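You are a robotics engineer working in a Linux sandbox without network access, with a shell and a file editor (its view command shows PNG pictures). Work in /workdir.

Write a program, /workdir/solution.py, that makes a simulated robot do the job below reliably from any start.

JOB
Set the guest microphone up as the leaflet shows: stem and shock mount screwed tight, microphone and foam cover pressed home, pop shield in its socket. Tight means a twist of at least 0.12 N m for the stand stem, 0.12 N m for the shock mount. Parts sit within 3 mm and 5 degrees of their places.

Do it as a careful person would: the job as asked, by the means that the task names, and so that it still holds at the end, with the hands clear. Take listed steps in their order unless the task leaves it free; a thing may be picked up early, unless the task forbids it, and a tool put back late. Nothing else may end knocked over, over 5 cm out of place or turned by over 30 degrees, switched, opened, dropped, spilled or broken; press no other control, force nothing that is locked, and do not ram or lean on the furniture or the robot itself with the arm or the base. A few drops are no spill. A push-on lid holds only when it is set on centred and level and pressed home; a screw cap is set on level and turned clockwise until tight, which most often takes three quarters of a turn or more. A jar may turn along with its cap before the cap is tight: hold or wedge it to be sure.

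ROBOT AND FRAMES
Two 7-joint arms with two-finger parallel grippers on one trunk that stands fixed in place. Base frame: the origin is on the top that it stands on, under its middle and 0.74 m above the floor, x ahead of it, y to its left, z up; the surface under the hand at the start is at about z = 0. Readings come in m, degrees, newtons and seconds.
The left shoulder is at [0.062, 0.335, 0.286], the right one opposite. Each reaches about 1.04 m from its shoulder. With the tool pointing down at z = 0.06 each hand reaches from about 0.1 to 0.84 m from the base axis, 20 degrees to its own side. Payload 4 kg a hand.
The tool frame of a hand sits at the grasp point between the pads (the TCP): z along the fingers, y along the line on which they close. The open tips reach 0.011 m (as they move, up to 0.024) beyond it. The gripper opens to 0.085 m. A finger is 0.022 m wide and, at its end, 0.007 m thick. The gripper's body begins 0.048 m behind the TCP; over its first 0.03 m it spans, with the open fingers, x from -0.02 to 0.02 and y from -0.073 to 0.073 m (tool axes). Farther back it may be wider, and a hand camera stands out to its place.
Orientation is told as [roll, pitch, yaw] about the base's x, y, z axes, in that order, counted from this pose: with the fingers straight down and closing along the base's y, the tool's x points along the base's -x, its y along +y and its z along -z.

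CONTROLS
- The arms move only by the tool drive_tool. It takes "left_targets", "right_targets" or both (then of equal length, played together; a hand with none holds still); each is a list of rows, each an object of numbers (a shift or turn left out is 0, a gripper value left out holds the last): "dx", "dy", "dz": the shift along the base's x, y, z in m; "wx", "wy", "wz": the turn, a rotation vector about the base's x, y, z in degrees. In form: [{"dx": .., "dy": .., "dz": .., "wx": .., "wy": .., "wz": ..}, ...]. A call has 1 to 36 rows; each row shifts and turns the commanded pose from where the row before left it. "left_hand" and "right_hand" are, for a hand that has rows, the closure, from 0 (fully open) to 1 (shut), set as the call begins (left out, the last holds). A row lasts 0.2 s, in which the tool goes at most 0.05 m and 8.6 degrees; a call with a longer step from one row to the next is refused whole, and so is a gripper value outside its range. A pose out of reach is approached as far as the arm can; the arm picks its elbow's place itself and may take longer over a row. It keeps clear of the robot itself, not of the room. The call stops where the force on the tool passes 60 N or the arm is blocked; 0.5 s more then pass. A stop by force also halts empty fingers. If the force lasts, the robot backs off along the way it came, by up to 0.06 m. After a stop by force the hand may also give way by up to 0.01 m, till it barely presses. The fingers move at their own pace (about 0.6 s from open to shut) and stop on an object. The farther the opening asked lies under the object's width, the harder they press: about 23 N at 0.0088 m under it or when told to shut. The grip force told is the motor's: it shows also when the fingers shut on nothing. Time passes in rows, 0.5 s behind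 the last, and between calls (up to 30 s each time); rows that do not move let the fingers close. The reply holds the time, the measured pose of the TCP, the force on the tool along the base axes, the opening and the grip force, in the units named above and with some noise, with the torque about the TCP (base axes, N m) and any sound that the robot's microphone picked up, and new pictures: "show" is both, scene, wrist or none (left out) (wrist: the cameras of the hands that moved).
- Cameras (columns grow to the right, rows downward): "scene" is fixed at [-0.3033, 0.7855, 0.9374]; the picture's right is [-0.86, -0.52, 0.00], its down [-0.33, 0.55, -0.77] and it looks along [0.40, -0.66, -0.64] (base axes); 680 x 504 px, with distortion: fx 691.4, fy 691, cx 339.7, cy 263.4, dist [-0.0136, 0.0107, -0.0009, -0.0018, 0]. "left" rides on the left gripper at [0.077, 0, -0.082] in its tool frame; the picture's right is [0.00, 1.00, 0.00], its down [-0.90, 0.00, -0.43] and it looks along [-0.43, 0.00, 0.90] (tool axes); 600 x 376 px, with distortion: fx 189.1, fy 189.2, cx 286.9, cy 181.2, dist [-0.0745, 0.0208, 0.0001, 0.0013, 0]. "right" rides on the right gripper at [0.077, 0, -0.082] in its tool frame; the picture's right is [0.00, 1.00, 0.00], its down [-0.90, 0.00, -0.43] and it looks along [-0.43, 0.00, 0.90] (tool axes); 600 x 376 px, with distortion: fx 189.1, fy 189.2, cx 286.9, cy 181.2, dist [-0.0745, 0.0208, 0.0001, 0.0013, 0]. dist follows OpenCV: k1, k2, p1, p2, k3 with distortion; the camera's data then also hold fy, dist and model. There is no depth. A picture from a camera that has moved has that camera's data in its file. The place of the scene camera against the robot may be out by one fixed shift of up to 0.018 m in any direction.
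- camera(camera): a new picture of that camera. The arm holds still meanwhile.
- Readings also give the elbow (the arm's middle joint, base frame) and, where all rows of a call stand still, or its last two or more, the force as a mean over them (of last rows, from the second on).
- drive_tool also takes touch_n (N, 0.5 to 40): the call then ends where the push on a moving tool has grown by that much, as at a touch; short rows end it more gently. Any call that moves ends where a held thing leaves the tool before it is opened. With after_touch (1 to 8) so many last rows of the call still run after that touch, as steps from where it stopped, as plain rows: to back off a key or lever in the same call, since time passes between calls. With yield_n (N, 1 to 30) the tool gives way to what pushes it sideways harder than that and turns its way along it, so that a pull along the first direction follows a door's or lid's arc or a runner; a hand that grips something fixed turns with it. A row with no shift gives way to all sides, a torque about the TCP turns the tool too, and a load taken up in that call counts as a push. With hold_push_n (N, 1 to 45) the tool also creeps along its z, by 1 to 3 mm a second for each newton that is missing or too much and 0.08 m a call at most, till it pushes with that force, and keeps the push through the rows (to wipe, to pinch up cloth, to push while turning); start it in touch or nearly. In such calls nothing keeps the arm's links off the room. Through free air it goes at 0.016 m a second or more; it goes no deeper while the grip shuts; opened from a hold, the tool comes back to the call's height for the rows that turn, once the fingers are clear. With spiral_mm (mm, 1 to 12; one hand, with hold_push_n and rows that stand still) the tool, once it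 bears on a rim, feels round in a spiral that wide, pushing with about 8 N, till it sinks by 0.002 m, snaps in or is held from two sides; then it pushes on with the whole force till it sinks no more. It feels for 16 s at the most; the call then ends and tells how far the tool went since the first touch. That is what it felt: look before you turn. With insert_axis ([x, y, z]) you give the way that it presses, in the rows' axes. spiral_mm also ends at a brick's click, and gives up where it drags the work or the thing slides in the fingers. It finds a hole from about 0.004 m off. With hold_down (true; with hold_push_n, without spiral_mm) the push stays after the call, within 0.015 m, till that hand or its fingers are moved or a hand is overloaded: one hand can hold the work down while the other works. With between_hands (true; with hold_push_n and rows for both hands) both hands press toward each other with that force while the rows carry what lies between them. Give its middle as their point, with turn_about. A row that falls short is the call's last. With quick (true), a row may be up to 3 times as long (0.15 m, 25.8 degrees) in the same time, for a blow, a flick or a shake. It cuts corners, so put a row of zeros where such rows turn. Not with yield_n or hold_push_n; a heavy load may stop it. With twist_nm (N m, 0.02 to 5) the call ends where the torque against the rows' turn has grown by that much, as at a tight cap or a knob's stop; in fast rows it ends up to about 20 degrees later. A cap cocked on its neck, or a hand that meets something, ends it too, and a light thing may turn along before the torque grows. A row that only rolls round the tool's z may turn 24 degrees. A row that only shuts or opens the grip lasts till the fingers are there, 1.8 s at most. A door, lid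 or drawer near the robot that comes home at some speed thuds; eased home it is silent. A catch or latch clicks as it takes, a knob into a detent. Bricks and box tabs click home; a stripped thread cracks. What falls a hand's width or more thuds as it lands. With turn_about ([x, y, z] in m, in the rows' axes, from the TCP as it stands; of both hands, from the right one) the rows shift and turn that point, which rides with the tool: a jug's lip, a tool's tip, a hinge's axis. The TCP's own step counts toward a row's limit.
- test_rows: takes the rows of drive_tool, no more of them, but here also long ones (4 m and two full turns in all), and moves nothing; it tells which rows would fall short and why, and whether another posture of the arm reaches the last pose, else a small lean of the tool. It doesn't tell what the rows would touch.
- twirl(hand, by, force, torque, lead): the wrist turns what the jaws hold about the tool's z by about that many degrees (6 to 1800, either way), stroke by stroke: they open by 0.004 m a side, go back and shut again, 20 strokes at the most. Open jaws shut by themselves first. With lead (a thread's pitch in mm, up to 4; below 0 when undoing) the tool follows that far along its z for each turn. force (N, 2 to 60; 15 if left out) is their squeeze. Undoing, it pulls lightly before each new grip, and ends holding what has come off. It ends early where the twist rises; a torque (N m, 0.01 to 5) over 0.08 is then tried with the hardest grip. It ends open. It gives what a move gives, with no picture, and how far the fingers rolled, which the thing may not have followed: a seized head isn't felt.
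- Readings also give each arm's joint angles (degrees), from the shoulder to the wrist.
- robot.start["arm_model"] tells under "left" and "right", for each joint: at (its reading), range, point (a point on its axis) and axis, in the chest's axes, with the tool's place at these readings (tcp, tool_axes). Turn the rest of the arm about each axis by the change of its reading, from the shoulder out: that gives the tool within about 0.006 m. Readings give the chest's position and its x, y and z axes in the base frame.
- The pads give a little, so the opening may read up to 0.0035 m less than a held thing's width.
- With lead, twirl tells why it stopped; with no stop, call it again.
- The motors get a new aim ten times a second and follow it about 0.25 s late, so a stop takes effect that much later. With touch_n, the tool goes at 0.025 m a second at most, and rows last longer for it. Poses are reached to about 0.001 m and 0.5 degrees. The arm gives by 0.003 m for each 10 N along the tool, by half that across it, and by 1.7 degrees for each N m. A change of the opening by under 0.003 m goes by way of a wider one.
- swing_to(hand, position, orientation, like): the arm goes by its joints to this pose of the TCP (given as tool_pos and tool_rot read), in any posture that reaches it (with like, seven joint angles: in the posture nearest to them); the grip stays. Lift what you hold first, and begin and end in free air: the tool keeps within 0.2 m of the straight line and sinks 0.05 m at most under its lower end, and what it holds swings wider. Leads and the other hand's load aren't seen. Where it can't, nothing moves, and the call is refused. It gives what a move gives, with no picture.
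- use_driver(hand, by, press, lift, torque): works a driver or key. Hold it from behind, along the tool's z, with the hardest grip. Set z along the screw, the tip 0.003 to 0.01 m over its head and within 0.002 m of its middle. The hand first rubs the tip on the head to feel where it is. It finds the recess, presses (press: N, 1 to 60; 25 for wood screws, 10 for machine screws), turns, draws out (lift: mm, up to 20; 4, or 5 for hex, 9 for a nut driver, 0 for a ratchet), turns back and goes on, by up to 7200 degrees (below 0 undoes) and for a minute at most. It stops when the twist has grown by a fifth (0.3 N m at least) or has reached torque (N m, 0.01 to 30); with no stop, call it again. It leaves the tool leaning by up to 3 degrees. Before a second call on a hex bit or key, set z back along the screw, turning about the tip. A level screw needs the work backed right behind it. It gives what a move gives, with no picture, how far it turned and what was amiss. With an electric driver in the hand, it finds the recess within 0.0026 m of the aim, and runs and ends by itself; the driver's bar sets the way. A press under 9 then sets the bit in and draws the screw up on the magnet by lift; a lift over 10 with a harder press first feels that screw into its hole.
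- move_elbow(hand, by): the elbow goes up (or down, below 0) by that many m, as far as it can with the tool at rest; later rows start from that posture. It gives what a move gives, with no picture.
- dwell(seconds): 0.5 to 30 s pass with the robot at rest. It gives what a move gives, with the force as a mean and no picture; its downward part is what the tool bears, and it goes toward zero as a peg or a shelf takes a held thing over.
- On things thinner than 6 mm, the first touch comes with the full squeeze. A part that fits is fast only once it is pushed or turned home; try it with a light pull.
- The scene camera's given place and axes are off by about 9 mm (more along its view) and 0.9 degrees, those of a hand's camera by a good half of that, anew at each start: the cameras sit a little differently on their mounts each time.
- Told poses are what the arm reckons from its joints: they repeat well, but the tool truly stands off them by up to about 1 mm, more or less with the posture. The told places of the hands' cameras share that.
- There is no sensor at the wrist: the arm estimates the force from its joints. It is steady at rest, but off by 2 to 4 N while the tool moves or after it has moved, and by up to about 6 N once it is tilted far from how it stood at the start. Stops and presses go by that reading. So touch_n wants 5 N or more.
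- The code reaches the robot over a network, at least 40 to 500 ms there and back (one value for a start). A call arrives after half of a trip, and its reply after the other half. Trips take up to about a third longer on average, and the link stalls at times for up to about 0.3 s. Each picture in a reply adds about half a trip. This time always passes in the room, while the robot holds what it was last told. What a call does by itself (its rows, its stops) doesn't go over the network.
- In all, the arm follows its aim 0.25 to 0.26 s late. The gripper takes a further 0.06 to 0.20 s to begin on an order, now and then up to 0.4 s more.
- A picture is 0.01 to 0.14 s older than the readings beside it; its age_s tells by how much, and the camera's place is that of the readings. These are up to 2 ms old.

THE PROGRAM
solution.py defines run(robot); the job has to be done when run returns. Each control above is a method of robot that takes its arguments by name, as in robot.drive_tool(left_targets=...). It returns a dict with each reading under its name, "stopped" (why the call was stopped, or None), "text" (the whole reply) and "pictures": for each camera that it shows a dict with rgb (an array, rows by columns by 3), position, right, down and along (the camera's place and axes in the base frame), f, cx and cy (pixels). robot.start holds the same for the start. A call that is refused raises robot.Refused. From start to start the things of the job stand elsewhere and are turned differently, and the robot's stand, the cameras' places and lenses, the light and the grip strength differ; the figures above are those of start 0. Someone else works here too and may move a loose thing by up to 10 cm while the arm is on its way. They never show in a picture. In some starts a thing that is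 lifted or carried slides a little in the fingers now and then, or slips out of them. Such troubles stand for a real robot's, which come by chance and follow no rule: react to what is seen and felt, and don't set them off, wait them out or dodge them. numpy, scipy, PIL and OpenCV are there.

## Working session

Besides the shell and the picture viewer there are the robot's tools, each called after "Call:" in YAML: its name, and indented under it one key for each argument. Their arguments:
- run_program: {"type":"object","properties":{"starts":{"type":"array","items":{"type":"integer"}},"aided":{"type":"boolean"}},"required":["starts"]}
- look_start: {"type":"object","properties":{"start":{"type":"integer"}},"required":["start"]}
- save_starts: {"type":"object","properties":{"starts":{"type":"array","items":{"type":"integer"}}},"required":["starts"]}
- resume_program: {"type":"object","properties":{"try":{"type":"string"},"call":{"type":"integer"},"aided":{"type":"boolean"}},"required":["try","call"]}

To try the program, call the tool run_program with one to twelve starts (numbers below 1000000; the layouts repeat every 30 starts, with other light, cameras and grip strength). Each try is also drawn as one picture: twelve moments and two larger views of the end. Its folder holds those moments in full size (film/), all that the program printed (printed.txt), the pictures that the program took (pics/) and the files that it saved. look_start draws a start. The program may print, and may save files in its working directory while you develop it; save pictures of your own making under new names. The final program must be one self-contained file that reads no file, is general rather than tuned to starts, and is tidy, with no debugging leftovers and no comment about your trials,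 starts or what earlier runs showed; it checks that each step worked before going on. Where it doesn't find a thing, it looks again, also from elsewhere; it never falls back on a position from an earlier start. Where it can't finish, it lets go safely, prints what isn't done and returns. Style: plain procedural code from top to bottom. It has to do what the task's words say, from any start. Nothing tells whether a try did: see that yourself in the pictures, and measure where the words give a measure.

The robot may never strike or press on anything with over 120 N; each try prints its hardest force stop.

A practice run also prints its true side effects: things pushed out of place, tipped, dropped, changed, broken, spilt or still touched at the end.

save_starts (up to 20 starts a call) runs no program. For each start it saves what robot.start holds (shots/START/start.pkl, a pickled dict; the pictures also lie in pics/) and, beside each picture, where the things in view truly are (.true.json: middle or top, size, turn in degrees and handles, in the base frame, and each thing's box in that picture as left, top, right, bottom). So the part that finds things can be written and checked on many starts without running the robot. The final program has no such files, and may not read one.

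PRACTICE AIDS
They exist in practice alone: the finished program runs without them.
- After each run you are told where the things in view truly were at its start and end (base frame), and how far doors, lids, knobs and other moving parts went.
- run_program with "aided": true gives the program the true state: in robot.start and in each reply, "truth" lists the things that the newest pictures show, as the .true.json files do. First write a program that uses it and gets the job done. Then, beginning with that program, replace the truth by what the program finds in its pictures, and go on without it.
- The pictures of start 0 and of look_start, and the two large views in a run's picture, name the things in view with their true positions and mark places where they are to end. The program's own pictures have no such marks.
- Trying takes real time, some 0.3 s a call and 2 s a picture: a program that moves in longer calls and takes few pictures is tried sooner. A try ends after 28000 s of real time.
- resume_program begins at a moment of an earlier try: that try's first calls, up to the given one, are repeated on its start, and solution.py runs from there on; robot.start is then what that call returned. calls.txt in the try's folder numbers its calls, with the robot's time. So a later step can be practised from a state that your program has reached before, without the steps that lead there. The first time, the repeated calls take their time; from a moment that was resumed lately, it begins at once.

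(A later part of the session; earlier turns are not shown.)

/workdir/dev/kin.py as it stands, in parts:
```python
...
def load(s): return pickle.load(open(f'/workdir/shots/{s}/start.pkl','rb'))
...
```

View /tmp/b.png

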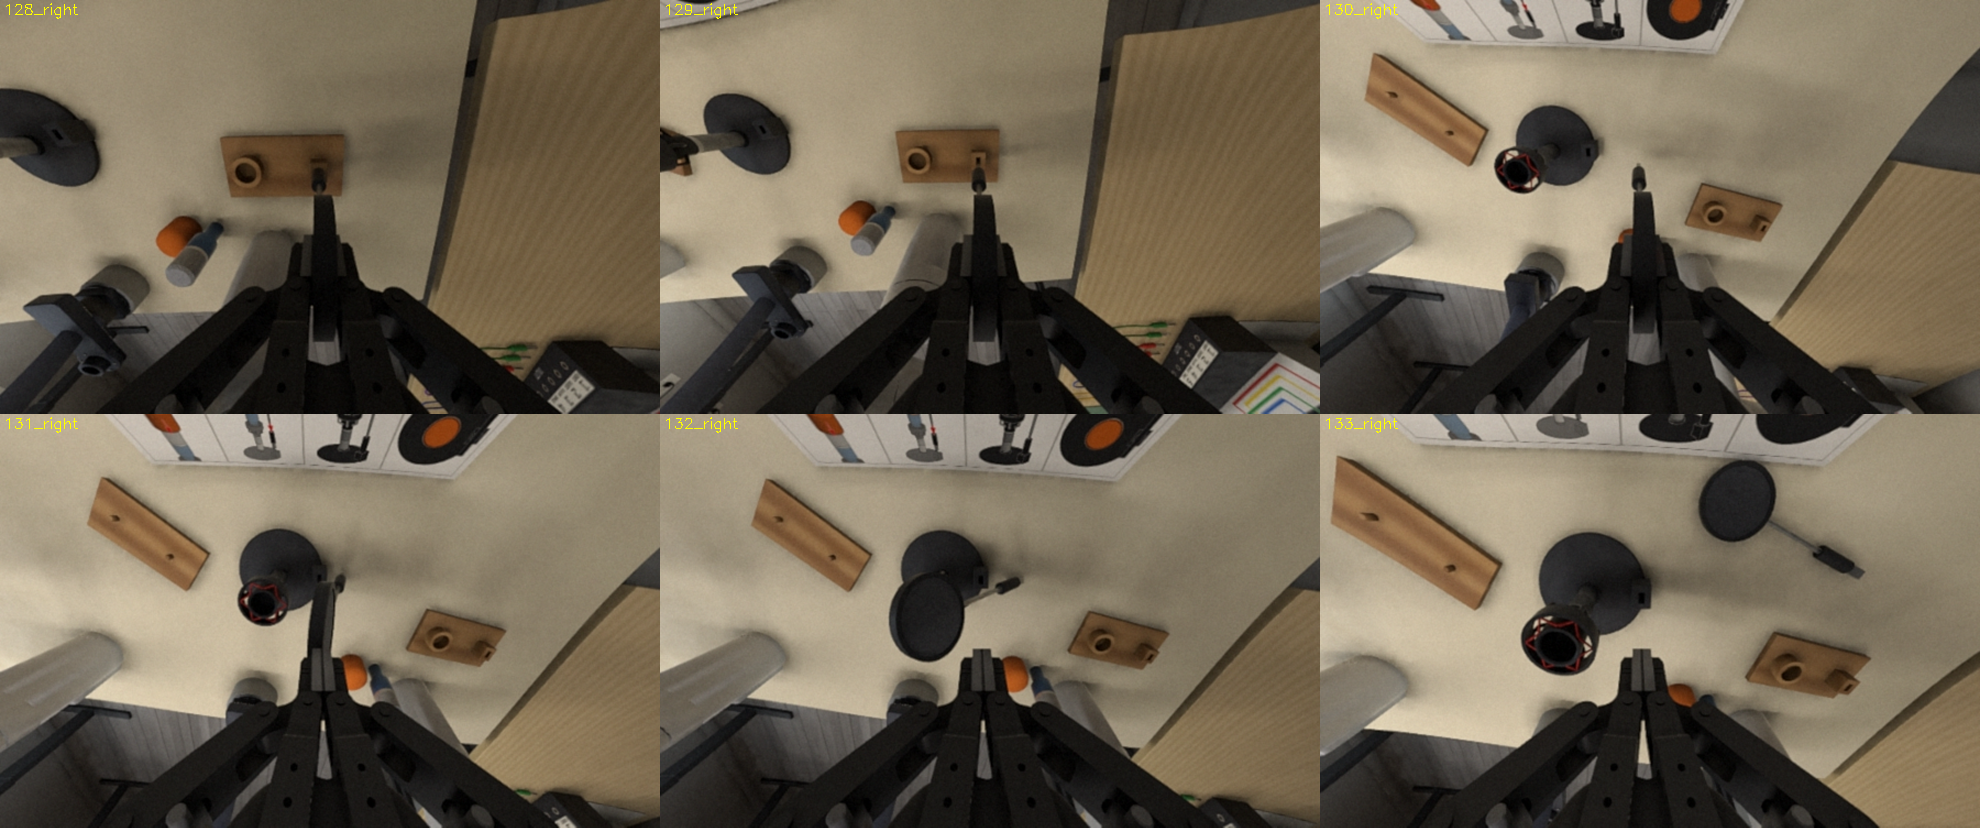

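```bash
cd /workdir; wc -l dev/*.py; cat layouts.txt | head -40 | cut -c1-330
```

```text
  18 dev/cam.py
  21 dev/kin.py
  46 dev/lib.py
  17 dev/mont.py
  11 dev/tri.py
 113 total
--- 0 [0.5404, 0.0621, 0.2872] [0.0, 0.0, 0.0] [0.3761, -0.2646, 0.3458] [0.0, 0.0, 0.0] cam [-0.3033  0.7855  0.9374] 189 (376, 600, 3)
    foam cover           [0.199, -0.363, 0.027] [0.054, 0.054, 0.054] -90.0 0 [0.0, 0.054] 
    guest microphone     [0.169, -0.279, 0.058] [0.038, 0.037, 0.115] -89.0 0 [0.0, 0.115] 
    microphone leaflet   [0.555, 0.009, 0.133] [0.42, 0.193, 0.265] -89.0 0 [0.0, 0.265] 
    parts block          [0.316, -0.38, 0.019] [0.17, 0.09, 0.037] -93.0 0 [0.0, 0.037] 
    pop shield           [0.314, -0.43, 0.128] [0.017, 0.08, 0.23] -93.0 0 [0.013, 0.243] 
    shock mount          [0.329, 0.303, 0.024] [0.055, 0.055, 0.048] 122.0 0 [0.0, 0.048] 
    stand foot           [0.327, -0.141, 0.019] [0.141, 0.136, 0.038] 57.0 0 [0.0, 0.038] 
    stand stem           [0.224, 0.343, 0.036] [0.023, 0.023, 0.072] 118.0 0 [0.0, 0.072] 
--- 1 [0.376, -0.0133, 0.2631] [0.0, 0.0, 0.0] [0.4172, -0.6263, 0.3109] [0.0, 0.0, 0.0] cam [-0.1125 -1.2441  0.8972] 189 (376, 600, 3)
    foam cover           [0.357, -0.487, 0.027] [0.054, 0.054, 0.054] -172.0 0 [0.0, 0.054] 
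    guest microphone     [0.154, -0.27, 0.058] [0.038, 0.037, 0.115] -174.0 0 [0.0, 0.115] 
    microphone leaflet   [0.542, -0.189, 0.133] [0.42, 0.193, 0.265] -85.0 0 [0.0, 0.265] 
    peg board            [0.195, 0.14, 0.011] [0.17, 0.08, 0.022] -90.0 0 [0.0, 0.023] 
    pop shield           [0.099, -0.544, 0.128] [0.017, 0.08, 0.23] -82.0 0 [0.013, 0.243] 
    shock mount          [0.186, -0.021, 0.024] [0.055, 0.055, 0.048] 146.0 0 [0.0, 0.048] 
    stand foot           [0.295, -0.279, 0.019] [0.141, 0.136, 0.038] -173.0 0 [0.0, 0.038] 
    stand stem           [0.088, 0.16, 0.036] [0.023, 0.023, 0.072] -109.0 0 [0.0, 0.072] 
--- 2 [0.5438, -0.0087, 0.2911] [0.0, 0.0, 0.0] [0.4351, -0.6135, 0.2737] [0.0, -0.1, 0.2] cam [-0.1725  0.1883  0.8215] 189 (376, 600, 3)
    foam cover           [0.355, -0.032, 0.027] [0.054, 0.054, 0.054] 4.0 0 [0.0, 0.054] 
    guest microphone     [0.337, -0.529, 0.058] [0.038, 0.037, 0.115] 18.0 0 [0.0, 0.115] 
    microphone leaflet   [0.539, -0.101, 0.133] [0.42, 0.193, 0.265] -86.0 0 [0.0, 0.265] 
    parts block          [0.313, -0.388, 0.019] [0.17, 0.09, 0.037] -81.0 0 [0.0, 0.037] 
    peg board            [0.213, 0.065, 0.011] [0.17, 0.08, 0.022] -55.0 0 [0.0, 0.023] 
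    pop shield           [0.321, -0.438, 0.128] [0.017, 0.08, 0.23] -81.0 0 [0.013, 0.243] 
    shock mount          [0.356, 0.163, 0.024] [0.055, 0.055, 0.048] 140.0 0 [0.0, 0.048] 
    stand foot           [0.285, -0.18, 0.019] [0.141, 0.136, 0.038] -71.0 0 [0.0, 0.038] 
    stand stem           [0.252, 0.001, 0.048] [0.023, 0.023, 0.072] -20.0 0 [0.012, 0.084] 
--- 3 [0.4554, 0.0618, 0.2449] [0.0, 0.0, 0.0] [0.5417, -0.3668, 0.2809] [0.0, 0.1, 0.3] cam [-0.1497  0.2794  0.8801] 189 (376, 600, 3)
    foam cover           [0.124, -0.109, 0.027] [0.054, 0.054, 0.054] -92.0 0 [0.0, 0.054] 
    guest microphone     [0.117, -0.239, 0.058] [0.038, 0.037, 0.115] -7.0 0 [0.0, 0.115] 
    microphone leaflet   [0.53, -0.033, 0.133] [0.42, 0.193, 0.265] -83.0 0 [0.0, 0.265] 
    parts block          [0.214, -0.373, 0.019] [0.17, 0.09, 0.037] -95.0 0 [0.0, 0.037] 
    peg board            [0.305, 0.179, 0.011] [0.17, 0.08, 0.022] -120.0 0 [0.0, 0.023] 
    pop shield           [0.21, -0.423, 0.128] [0.017, 0.08, 0.23] -95.0 0 [0.013, 0.243] 
    shock mount          [0.24, 0.209, 0.024] [0.055, 0.055, 0.048] -66.0 0 [0.0, 0.048] 
    stand foot           [0.28, -0.031, 0.019] [0.141, 0.136, 0.038] -61.0 0 [0.0, 0.038] 
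    stand stem           [0.191, 0.128, 0.036] [0.023, 0.023, 0.072] -149.0 0 [0.0, 0.072] 
--- 4 [0.5344, -0.0967, 0.2547] [0.0, 0.0, 0.0] [0.373, -0.5045, 0.318] [0.0, 0.0, -0.1] cam [-0.1047  0.3876  0.821 ] 189 (376, 600, 3)
    foam cover           [0.139, -0.094, 0.027] [0.054, 0.054, 0.054] -175.0 0 [0.0, 0.054] 
```

```bash
cd /workdir; cat dev/lib.py dev/kin.py dev/cam.py dev/mont.py; cat solution.py
```

```text
import numpy as np, pickle, json, sys, os
from scipy.spatial.transform import Rotation as Rot
R0=np.diag([-1.,1,-1])
KEYS=['dx','dy','dz','wx','wy','wz']
S={}
def init(robot):
    S['robot']=robot; S['r']=robot.start; S['T']={}; S['cmd']={}
    upd(robot.start)
    for h in ('left','right'): sync(h)
def upd(r):
    if 'left_tool_pos' in r: S['r']=r
    for t in r.get('truth',[]): S['T'][t['name']]=t
    return r
def pose(h):
    r=S['r']; return np.array(r[h+'_tool_pos']), Rot.from_euler('xyz',r[h+'_tool_rot'],degrees=True).as_matrix()@R0
def sync(h): S['cmd'][h]=pose(h)
def ori(yaw,pitch=0,roll=0): return Rot.from_euler('xyz',[roll,pitch,yaw],degrees=True).as_matrix()@R0
def say(h,r,tag=''):
    std={'stopped','text','time','truth','pictures','chest position','chest axes'}
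    ex={k:v for k,v in r.items() if k not in std and not k.startswith('left') and not k.startswith('right')}
    ex.update({k:v for k,v in r.items() if (k.startswith('left') or k.startswith('right')) and k.split('_',1)[-1] not in ('tool_pos','tool_rot','contact_force','moment','opening','gripper_force','joint angles','elbow') and 'joints allow' not in k and 'mean force' not in k}); ex={k:v for k,v in ex.items() if not k.startswith('stopped in')}
    print(f"[{r['time']}] {tag} {h[0]} p{r[h+'_tool_pos']} r{r[h+'_tool_rot']} F{r[h+'_contact_force']} M{r[h+'_moment']} o{r[h+'_opening']} g{r[h+'_gripper_force']} j7={r[h+'_joint angles'][6]}",(r['stopped'] or '')[:330],ex or '')
def drive(h,rows,tag='',close=None,**k):
    if close is not None: k[h+'_hand']=float(close)
    r=upd(S['robot'].drive_tool(**{h+'_targets':[dict(zip(KEYS,map(float,x))) for x in rows]},**k))
    p,Q=S['cmd'][h]
    for x in rows: p=p+np.array(x[:3]); Q=Rot.from_rotvec(x[3:],degrees=True).as_matrix()@Q
    S['cmd'][h]=(p,Q)
    if r['stopped'] or 'hold_push_n' in k: sync(h)
    say(h,r,tag); return r
def go(h,p,R=None,step=0.045,tag='go',hold=0,**k):
    p0,Q=S['cmd'][h]
    if R is None: R=Q
    d=np.array(p)-p0; w=Rot.from_matrix(R@Q.T).as_rotvec(degrees=True)
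    n=int(max(1,np.ceil(np.linalg.norm(d)/step),np.ceil(np.linalg.norm(w)/8)))
    return drive(h,[np.r_[d,w]/n]*n+[np.zeros(6)]*hold,tag,**k)
def up(h,dz,**k): return go(h,S['cmd'][h][0]+[0,0,dz],**k)
def still(h,n=1,**k): return drive(h,[np.zeros(6)]*n,**k)
def call(name,h,**k):
    r=upd(getattr(S['robot'],name)(hand=h,**k)); sync(h); say(h,r,name+str(k)); return r
def tr(*names):
    for n in names:
        t=S['T'][n]; print('    ',n,t['centre'],'yaw',t['yaw'],'tilt',t['tilt'],t['foot_top_z'],{k:v for k,v in t.items() if k not in ('name','centre','size','yaw','tilt','foot_top_z','box')} or '')
def cen(n): return np.array(S['T'][n]['centre'])
def stud():
    t=S['T']['stand foot']; a=np.radians(t['yaw']); return np.array(t['centre'])-0.0025*np.array([np.cos(a),np.sin(a),0])
import numpy as np, pickle
from scipy.spatial.transform import Rotation as Rot
R0=np.diag([-1.,1,-1])
def load(s): return pickle.load(open(f'/workdir/shots/{s}/start.pkl','rb'))
def fk(m,q,chest=np.array([0,0,0.2858])):
    R=np.eye(3); t=chest.copy(); pts=[];axs=[]
    for k in range(7):
        a=np.array(m['axis'][k]); a=a/np.linalg.norm(a); p=np.array(m['point'][k])
        pts.append(R@p+t); axs.append(R@a)
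        Q=Rot.from_rotvec(a*np.radians(q[k]-m['at'][k])).as_matrix()
        t=t+R@(p-Q@p); R=R@Q
    return R@np.array(m['tcp'])+t, R@np.array(m['tool_axes']).T, np.array(pts), np.array(axs)
if __name__=='__main__':
    np.set_printoptions(precision=4,suppress=True)
    for s in (0,9,23,24):
        for h in ('left','right'):
            m=load(s)['arm_model'][h]
            p,R,pts,ax=fk(m,np.zeros(7)); print(s,h,p,R.round(2).tolist())
            if s==0: print(np.c_[pts,ax])
    for s in range(30):
        d=load(s); print(s,d['left_joint angles'],d['right_joint angles'])
import numpy as np, cv2, pickle, json
def proj(c,P):
    P=np.asarray(P,float); d=P-np.array(c['position']); z=d@np.array(c['along']); x=d@np.array(c['right'])/z; y=d@np.array(c['down'])/z
    k1,k2,p1,p2,k3=c['dist']; r2=x*x+y*y; s=1+r2*(k1+r2*(k2+r2*k3))
    u=x*s+2*p1*x*y+p2*(r2+2*x*x); v=y*s+p1*(r2+2*y*y)+2*p2*x*y
    bad=(z<0.01)|(r2>6)
    return np.stack([np.where(bad,-1e4,c['f']*u+c['cx']),np.where(bad,-1e4,c['fy']*v+c['cy'])],-1)
def ray(c,uv):
    K=np.array([[c['f'],0,c['cx']],[0,c['fy'],c['cy']],[0,0,1.]])
    xy=cv2.undistortPointsIter(np.array(uv,float).reshape(-1,1,2),K,np.array(c['dist'],float),None,None,(3,50,1e-9))[:,0]
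    d=xy[:,:1]*np.array(c['right'])+xy[:,1:]*np.array(c['down'])+np.array(c['along'])
    return d/np.linalg.norm(d,axis=1,keepdims=True)
def loadpic(f):
    c=json.load(open(f[:-4]+'.json')); c['rgb']=cv2.imread(f)[...,::-1].copy(); return c
def top(c,x0,x1,y0,y1,res,z=0):
    X,Y=np.meshgrid(np.arange(x1,x0,-res),np.arange(y1,y0,-res),indexing='ij')
    uv=proj(c,np.stack([X,Y,X*0+z],-1)).astype(np.float32)
    return cv2.remap(c['rgb'],uv[...,0],uv[...,1],cv2.INTER_LINEAR)
import sys,cv2,numpy as np
# usage: mont.py out cols scale files...
out,cols,sc=sys.argv[1],int(sys.argv[2]),float(sys.argv[3])
ims=[]
for f in sys.argv[4:]:
    crop=None
    if '@' in f: f,c=f.split('@'); crop=list(map(int,c.split(',')))
    i=cv2.imread(f)
    if crop: i=i[crop[1]:crop[3],crop[0]:crop[2]]
    i=cv2.resize(i,None,fx=sc,fy=sc,interpolation=cv2.INTER_CUBIC)
    cv2.putText(i,f.split('/')[-1][:-4],(3,14),0,0.5,(0,255,255),1)
    ims.append(i)
H=max(i.shape[0] for i in ims);W=max(i.shape[1] for i in ims)
rows=(len(ims)+cols-1)//cols
M=np.zeros((rows*H,cols*W,3),np.uint8)
for k,i in enumerate(ims): M[k//cols*H:k//cols*H+i.shape[0],k%cols*W:k%cols*W+i.shape[1]]=i
cv2.imwrite(out,M)
import sys; sys.path.insert(0,'/workdir/dev')
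from lib import *
SIDE={'left':1,'right':-1}
def like(h,p,yaw):
    s=SIDE[h]; d=np.array(p[:2])-[0.06,0.33*s]; az=np.degrees(np.arctan2(d[1],d[0])); r=np.hypot(*d); dz=p[2]+0.3095-0.2858; D=np.hypot(r,dz)
    j4=np.degrees(np.arccos((D*D-.4207**2-.3143**2)/(2*.4207*.3143)))
    j2=np.degrees(np.arctan2(r,dz)-np.arccos((D*D+.4207**2-.3143**2)/(2*.4207*D)))
    rel=(yaw+180-az+180)%360-180
    return [-s*az,j2,0,j4,0,180-j2-j4,-s*rel]
def run(robot):
    init(robot); log={'start':robot.start['truth']}
    for h in SIDE:
        p=pose(h)[0]; go(h,[p[0],p[1],0.40])
    for h,s in SIDE.items():
        sync(h); go(h,[0.36,0.25*s,0.40])
    for h,s in SIDE.items():
        p=[0.24,0.12*s,0.36]
        r=upd(robot.swing_to(hand=h,position=p,orientation=[0,0,0],like=like(h,p,0))); sync(h); say(h,r,'swing'); print(r[h+'_joint angles'],np.round(like(h,p,0)))
        still(h,show='wrist')
        go(h,[0.25,0.34*s,0.36],ori(90*s),show='wrist')
        go(h,[0.19,0.47*s,0.36],ori(45*s))
        go(h,[0.05,0.54*s,0.36],ori(0),show='wrist')
        r=go(h,[-0.16,0.55*s,0.36],ori(0),show='both' if s<0 else 'none'); print(r[h+'_joint angles'])
        if s>0: continue
    log['end']=S['T']; log['q']=[S['r']['left_joint angles'],S['r']['right_joint angles']]
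    json.dump(log,open('truth.json','w'))
```

View /workdir/start0/pics/000_scene.png

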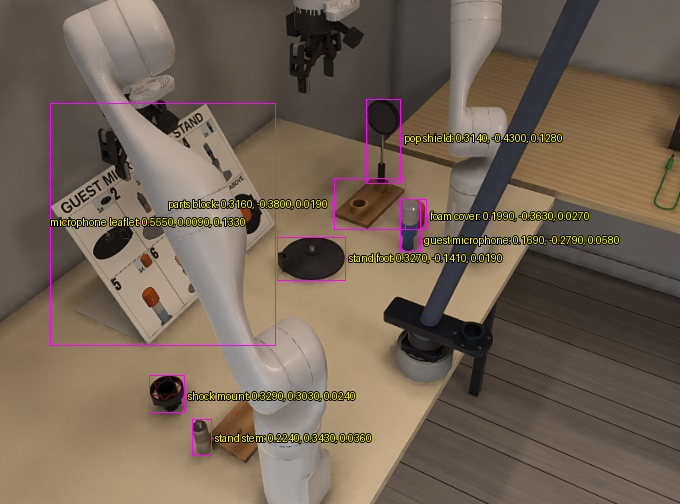

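```bash
cd /workdir; python dev/mont.py /tmp/a.png 3 1 runs/010_start0/pics/{007,008,011}_left.png runs/010_start0/pics/{015,016,019}_right.png runs/010_start6/pics/{007,008,011}_left.png runs/010_start6/pics/{015,016,019}_right.png; grep -c . layouts.txt; python - <<'E'
import json,glob
import numpy as np
for s in range(30):
    T={}
    for f in glob.glob(f'/workdir/shots/{s}/pics/*.true.json'):
        d=json.load(open(f)); d=d if isinstance(d,list) else d.get('things',d)
        for t in d: T[t['name']]=t
    def f(n):
        if n not in T: return '   ?   '
        c=T[n]['centre']; 
        return f"({c[0]:.2f},{c[1]:+.2f})"
    print(s,*[k+f(n) for k,n in (('F','stand foot'),('S','stand stem'),('M','shock mount'),('m','guest microphone'),('f','foam cover'),('P','pop shield'),('L','microphone leaflet'))])
E
```

```text
292
0 F(0.33,-0.14) S(0.22,+0.34) M(0.33,+0.30) m(0.17,-0.28) f(0.20,-0.36) P(0.31,-0.43) L(0.56,+0.01)
1 F(0.29,-0.28) S(0.09,+0.16) M(0.19,-0.02) m(0.15,-0.27) f(0.36,-0.49) P(0.10,-0.54) L(0.54,-0.19)
2 F(0.28,-0.18) S(0.25,+0.00) M(0.36,+0.16) m(0.34,-0.53) f(0.35,-0.03) P(0.32,-0.44) L(0.54,-0.10)
3 F(0.28,-0.03) S(0.19,+0.13) M(0.24,+0.21) m(0.12,-0.24) f(0.12,-0.11) P(0.21,-0.42) L(0.53,-0.03)
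4 F(0.26,-0.27) S(0.21,-0.03) M   ?    m(0.30,-0.50) f(0.14,-0.09) P(0.16,-0.53) L(0.55,-0.12)
5 F(0.28,+0.17) S(0.33,+0.28) M(0.20,+0.43) m(0.22,-0.37) f(0.15,+0.01) P(0.33,-0.33) L(0.53,+0.21)
6 F(0.34,-0.03) S(0.19,+0.23) M(0.24,+0.36) m(0.15,-0.33) f(0.20,+0.00) P(0.18,-0.20) L(0.58,+0.09)
7 F(0.17,+0.06) S(0.21,+0.49) M(0.29,+0.19) m(0.09,-0.20) f(0.25,-0.07) P(0.28,-0.32) L(0.50,+0.07)
8 F(0.33,-0.03) S(0.05,+0.07) M(0.20,-0.02) m(0.16,-0.24) f(0.28,-0.18) P(0.24,-0.42) L(0.58,-0.02)
9 F(0.06,+0.16) S(0.17,+0.54) M(0.10,+0.49) m(0.15,-0.03) f(0.22,-0.03) P(0.17,-0.23) L(0.49,+0.01)
10 F(0.36,+0.15) S(0.32,+0.34) M(0.22,+0.12) m(0.32,-0.04) f(0.12,+0.14) P(0.13,-0.16) L(0.60,+0.05)
11 F(0.21,+0.12) S(0.18,+0.23) M(0.33,+0.30) m(0.42,-0.13) f(0.22,-0.07) P(0.28,-0.29) L(0.54,+0.08)
12 F(0.15,+0.10) S(0.21,+0.22) M(0.27,+0.36) m(0.14,-0.12) f(0.14,-0.03) P(0.31,-0.15) L(0.57,+0.07)
13 F(0.21,-0.21) S(0.18,+0.01) M(0.32,-0.05) m(0.23,-0.39) f(0.38,-0.43) P(0.24,-0.59) L(0.58,-0.28)
14 F(0.32,-0.12) S(0.16,+0.27) M(0.23,+0.04) m(0.15,-0.20) f(0.32,-0.30) P(0.30,-0.54) L(0.56,-0.03)
15 F(0.24,+0.26) S(0.53,+0.33) M(0.40,+0.55) m(0.12,-0.08) f(0.07,+0.19) P(0.12,-0.14) L(0.51,+0.02)
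16 F(0.23,-0.24) S(0.22,+0.27) M(0.29,-0.02) m(0.30,-0.42) f(0.05,-0.17) P(0.17,-0.51) L(0.52,-0.06)
17 F(0.16,-0.14) S(0.17,+0.15) M(0.30,+0.16) m(0.17,+0.01) f   ?    P(0.32,-0.40) L(0.51,-0.01)
18 F(0.20,-0.07) S(0.25,+0.21) M(0.10,+0.09) m(0.19,-0.43) f(0.14,-0.20) P(0.21,-0.47) L(0.48,-0.23)
19 F(0.34,-0.08) S(0.32,+0.30) M(0.15,+0.06) m(0.32,-0.25) f(0.15,-0.22) P(0.37,-0.51) L(0.56,-0.03)
20 F(0.27,-0.07) S(0.36,+0.16) M(0.14,+0.23) m(0.16,-0.38) f(0.18,-0.23) P(0.27,-0.44) L(0.56,-0.01)
21 F(0.30,-0.23) S(0.37,-0.04) M(0.18,+0.09) m(0.19,-0.38) f(0.36,-0.40) P(0.24,-0.64) L(0.56,-0.22)
22 F(0.23,+0.03) S(0.30,+0.49) M(0.27,+0.22) m(0.36,-0.23) f(0.16,+0.21) P(0.13,-0.22) L(0.50,+0.17)
23 F(0.27,+0.20) S(0.24,+0.32) M(0.09,+0.43) m(0.15,-0.16) f(0.11,+0.18) P(0.31,-0.11) L(0.58,+0.22)
24 F(0.24,-0.20) S(0.15,+0.05) M(0.15,+0.17) m(0.21,-0.53) f(0.28,-0.33) P(0.27,-0.58) L(0.50,-0.10)
25 F(0.22,-0.04) S(0.34,+0.33) M(0.30,+0.17) m(0.37,-0.34) f(0.26,-0.16) P(0.28,-0.35) L(0.57,-0.12)
26 F(0.37,-0.10) S(0.14,+0.03) M(0.07,+0.20) m(0.36,-0.22) f(0.18,-0.34) P(0.27,-0.60) L(0.60,-0.26)
27 F(0.22,+0.04) S(0.30,+0.20) M(0.15,+0.39) m(0.16,-0.13) f(0.09,-0.23) P(0.35,-0.23) L(0.54,+0.04)
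28 F(0.34,+0.19) S(0.19,+0.26) M(0.24,+0.48) m(0.27,-0.17) f(0.22,-0.03) P(0.28,-0.24) L(0.57,+0.10)
29 F(0.27,-0.00) S(0.30,+0.15) M(0.11,+0.08) m(0.16,-0.25) f(0.33,-0.14) P(0.28,-0.46) L(0.54,-0.05)
```

View /tmp/a.png

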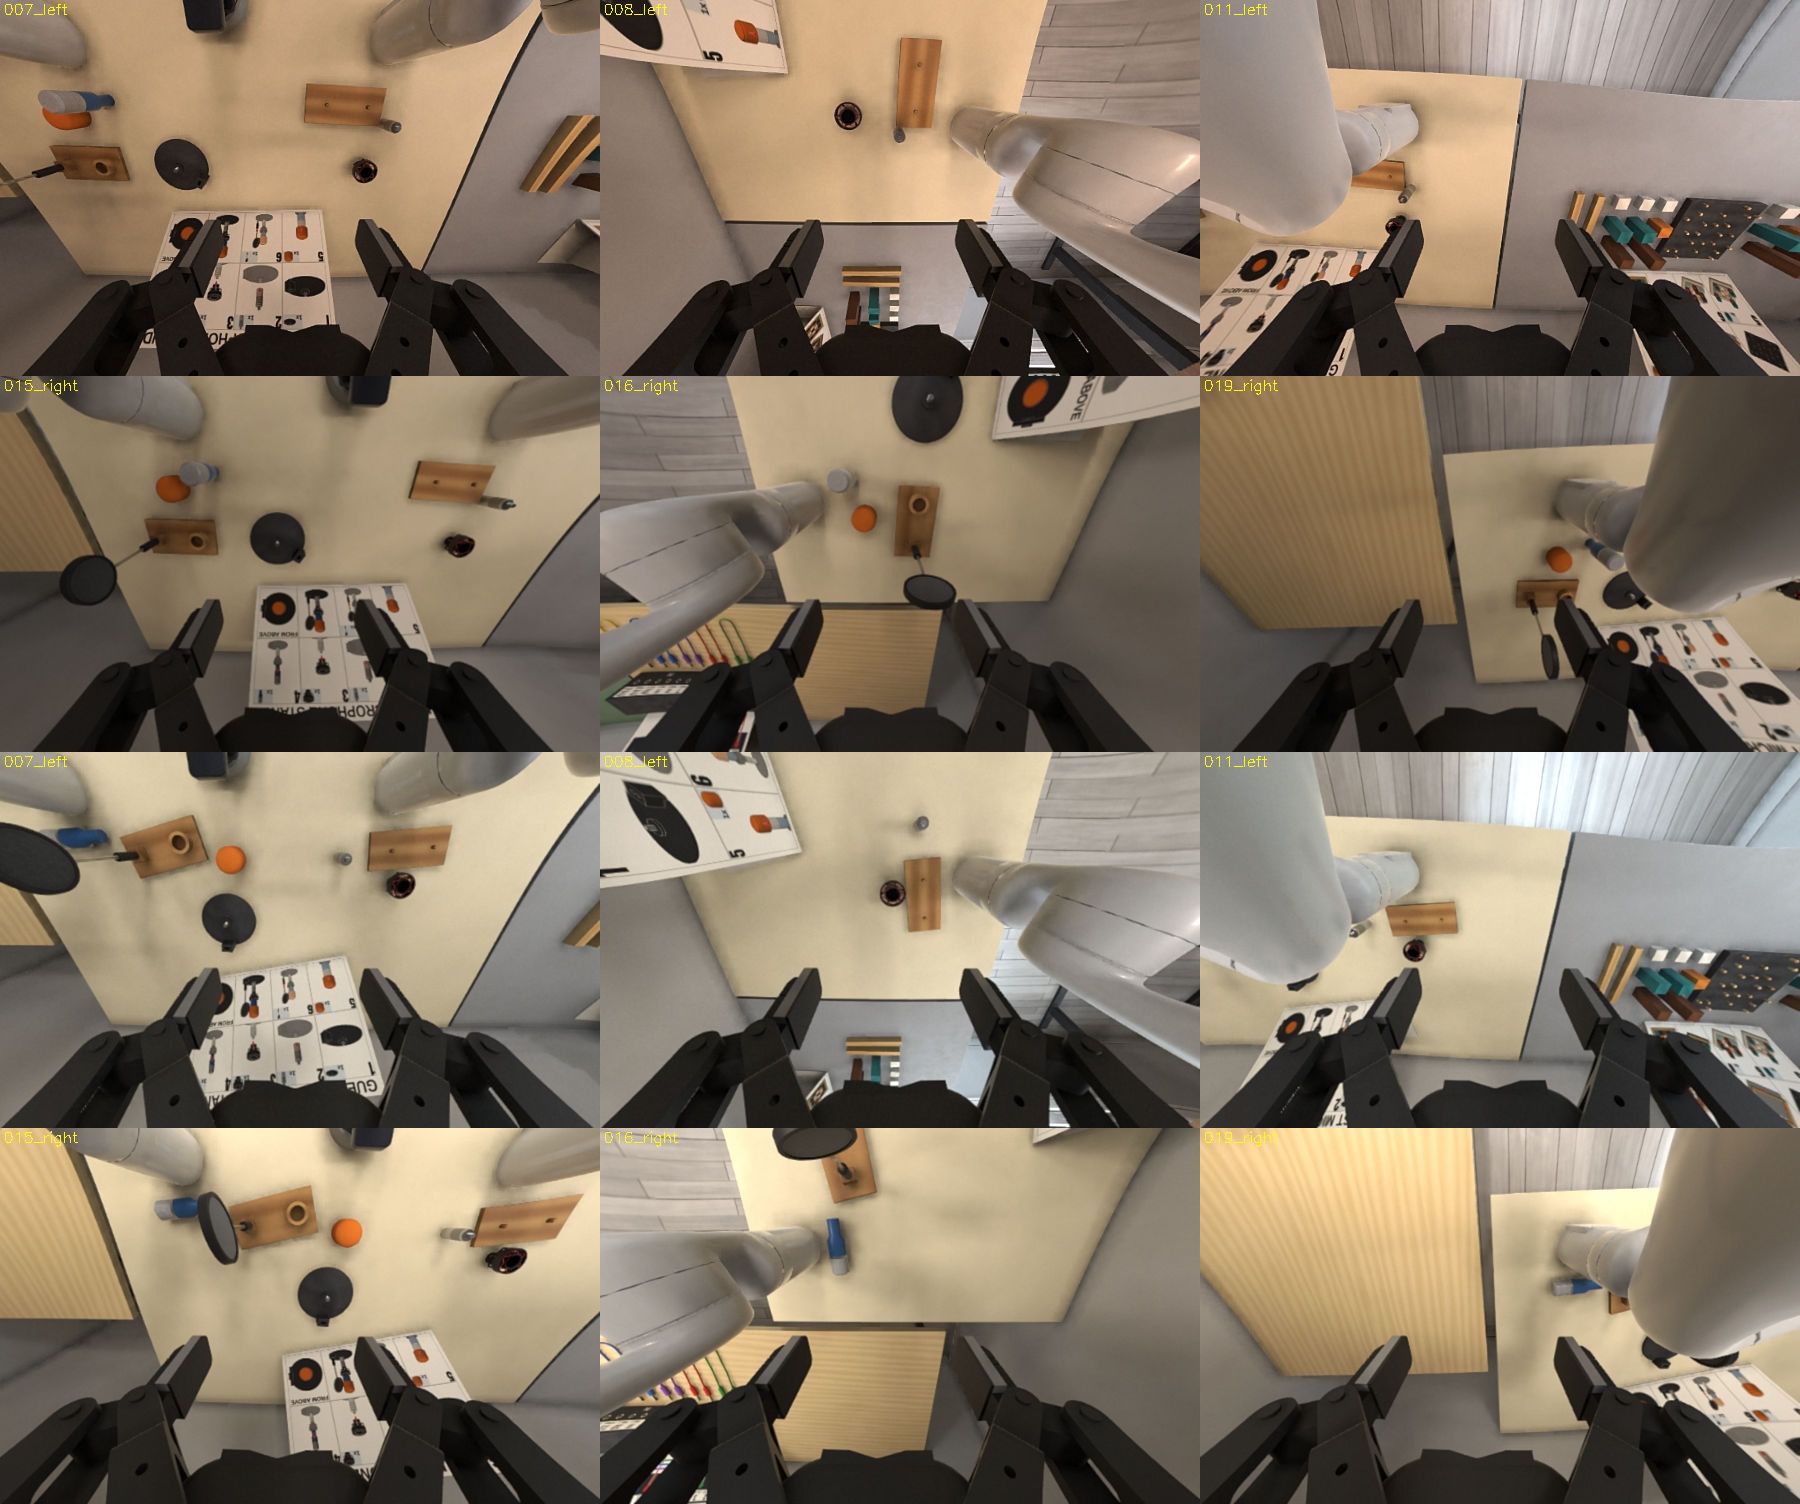

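```bash
cd /workdir; ls runs/007_start3/film | head -20; python dev/mont.py /tmp/a.png 3 2.2 start0/pics/000_scene.png@60,0,420,220 shots/25/pics/000_scene.png@100,0,500,220 shots/15/pics/000_scene.png@100,0,500,220 2>&1 | tail -1; ls shots/15/pics;  python dev/mont.py /tmp/b.png 3 1 shots/15/pics/*scene.png shots/15/pics/*left.png shots/15/pics/*right.png runs/007_start3/film/*{3,6,9}*.png 2>&1 | tail -1
```

```text
00_105s.png
01_144s.png
02_153s.png
03_164s.png
04_173s.png
05_185s.png
06_195s.png
07_206s.png
08_218s.png
09_232s.png
10_263s.png
11_268s.png
000_left.json
000_left.png
000_left.true.json
000_right.json
000_right.png
000_right.true.json
000_scene.json
000_scene.png
000_scene.true.json
```

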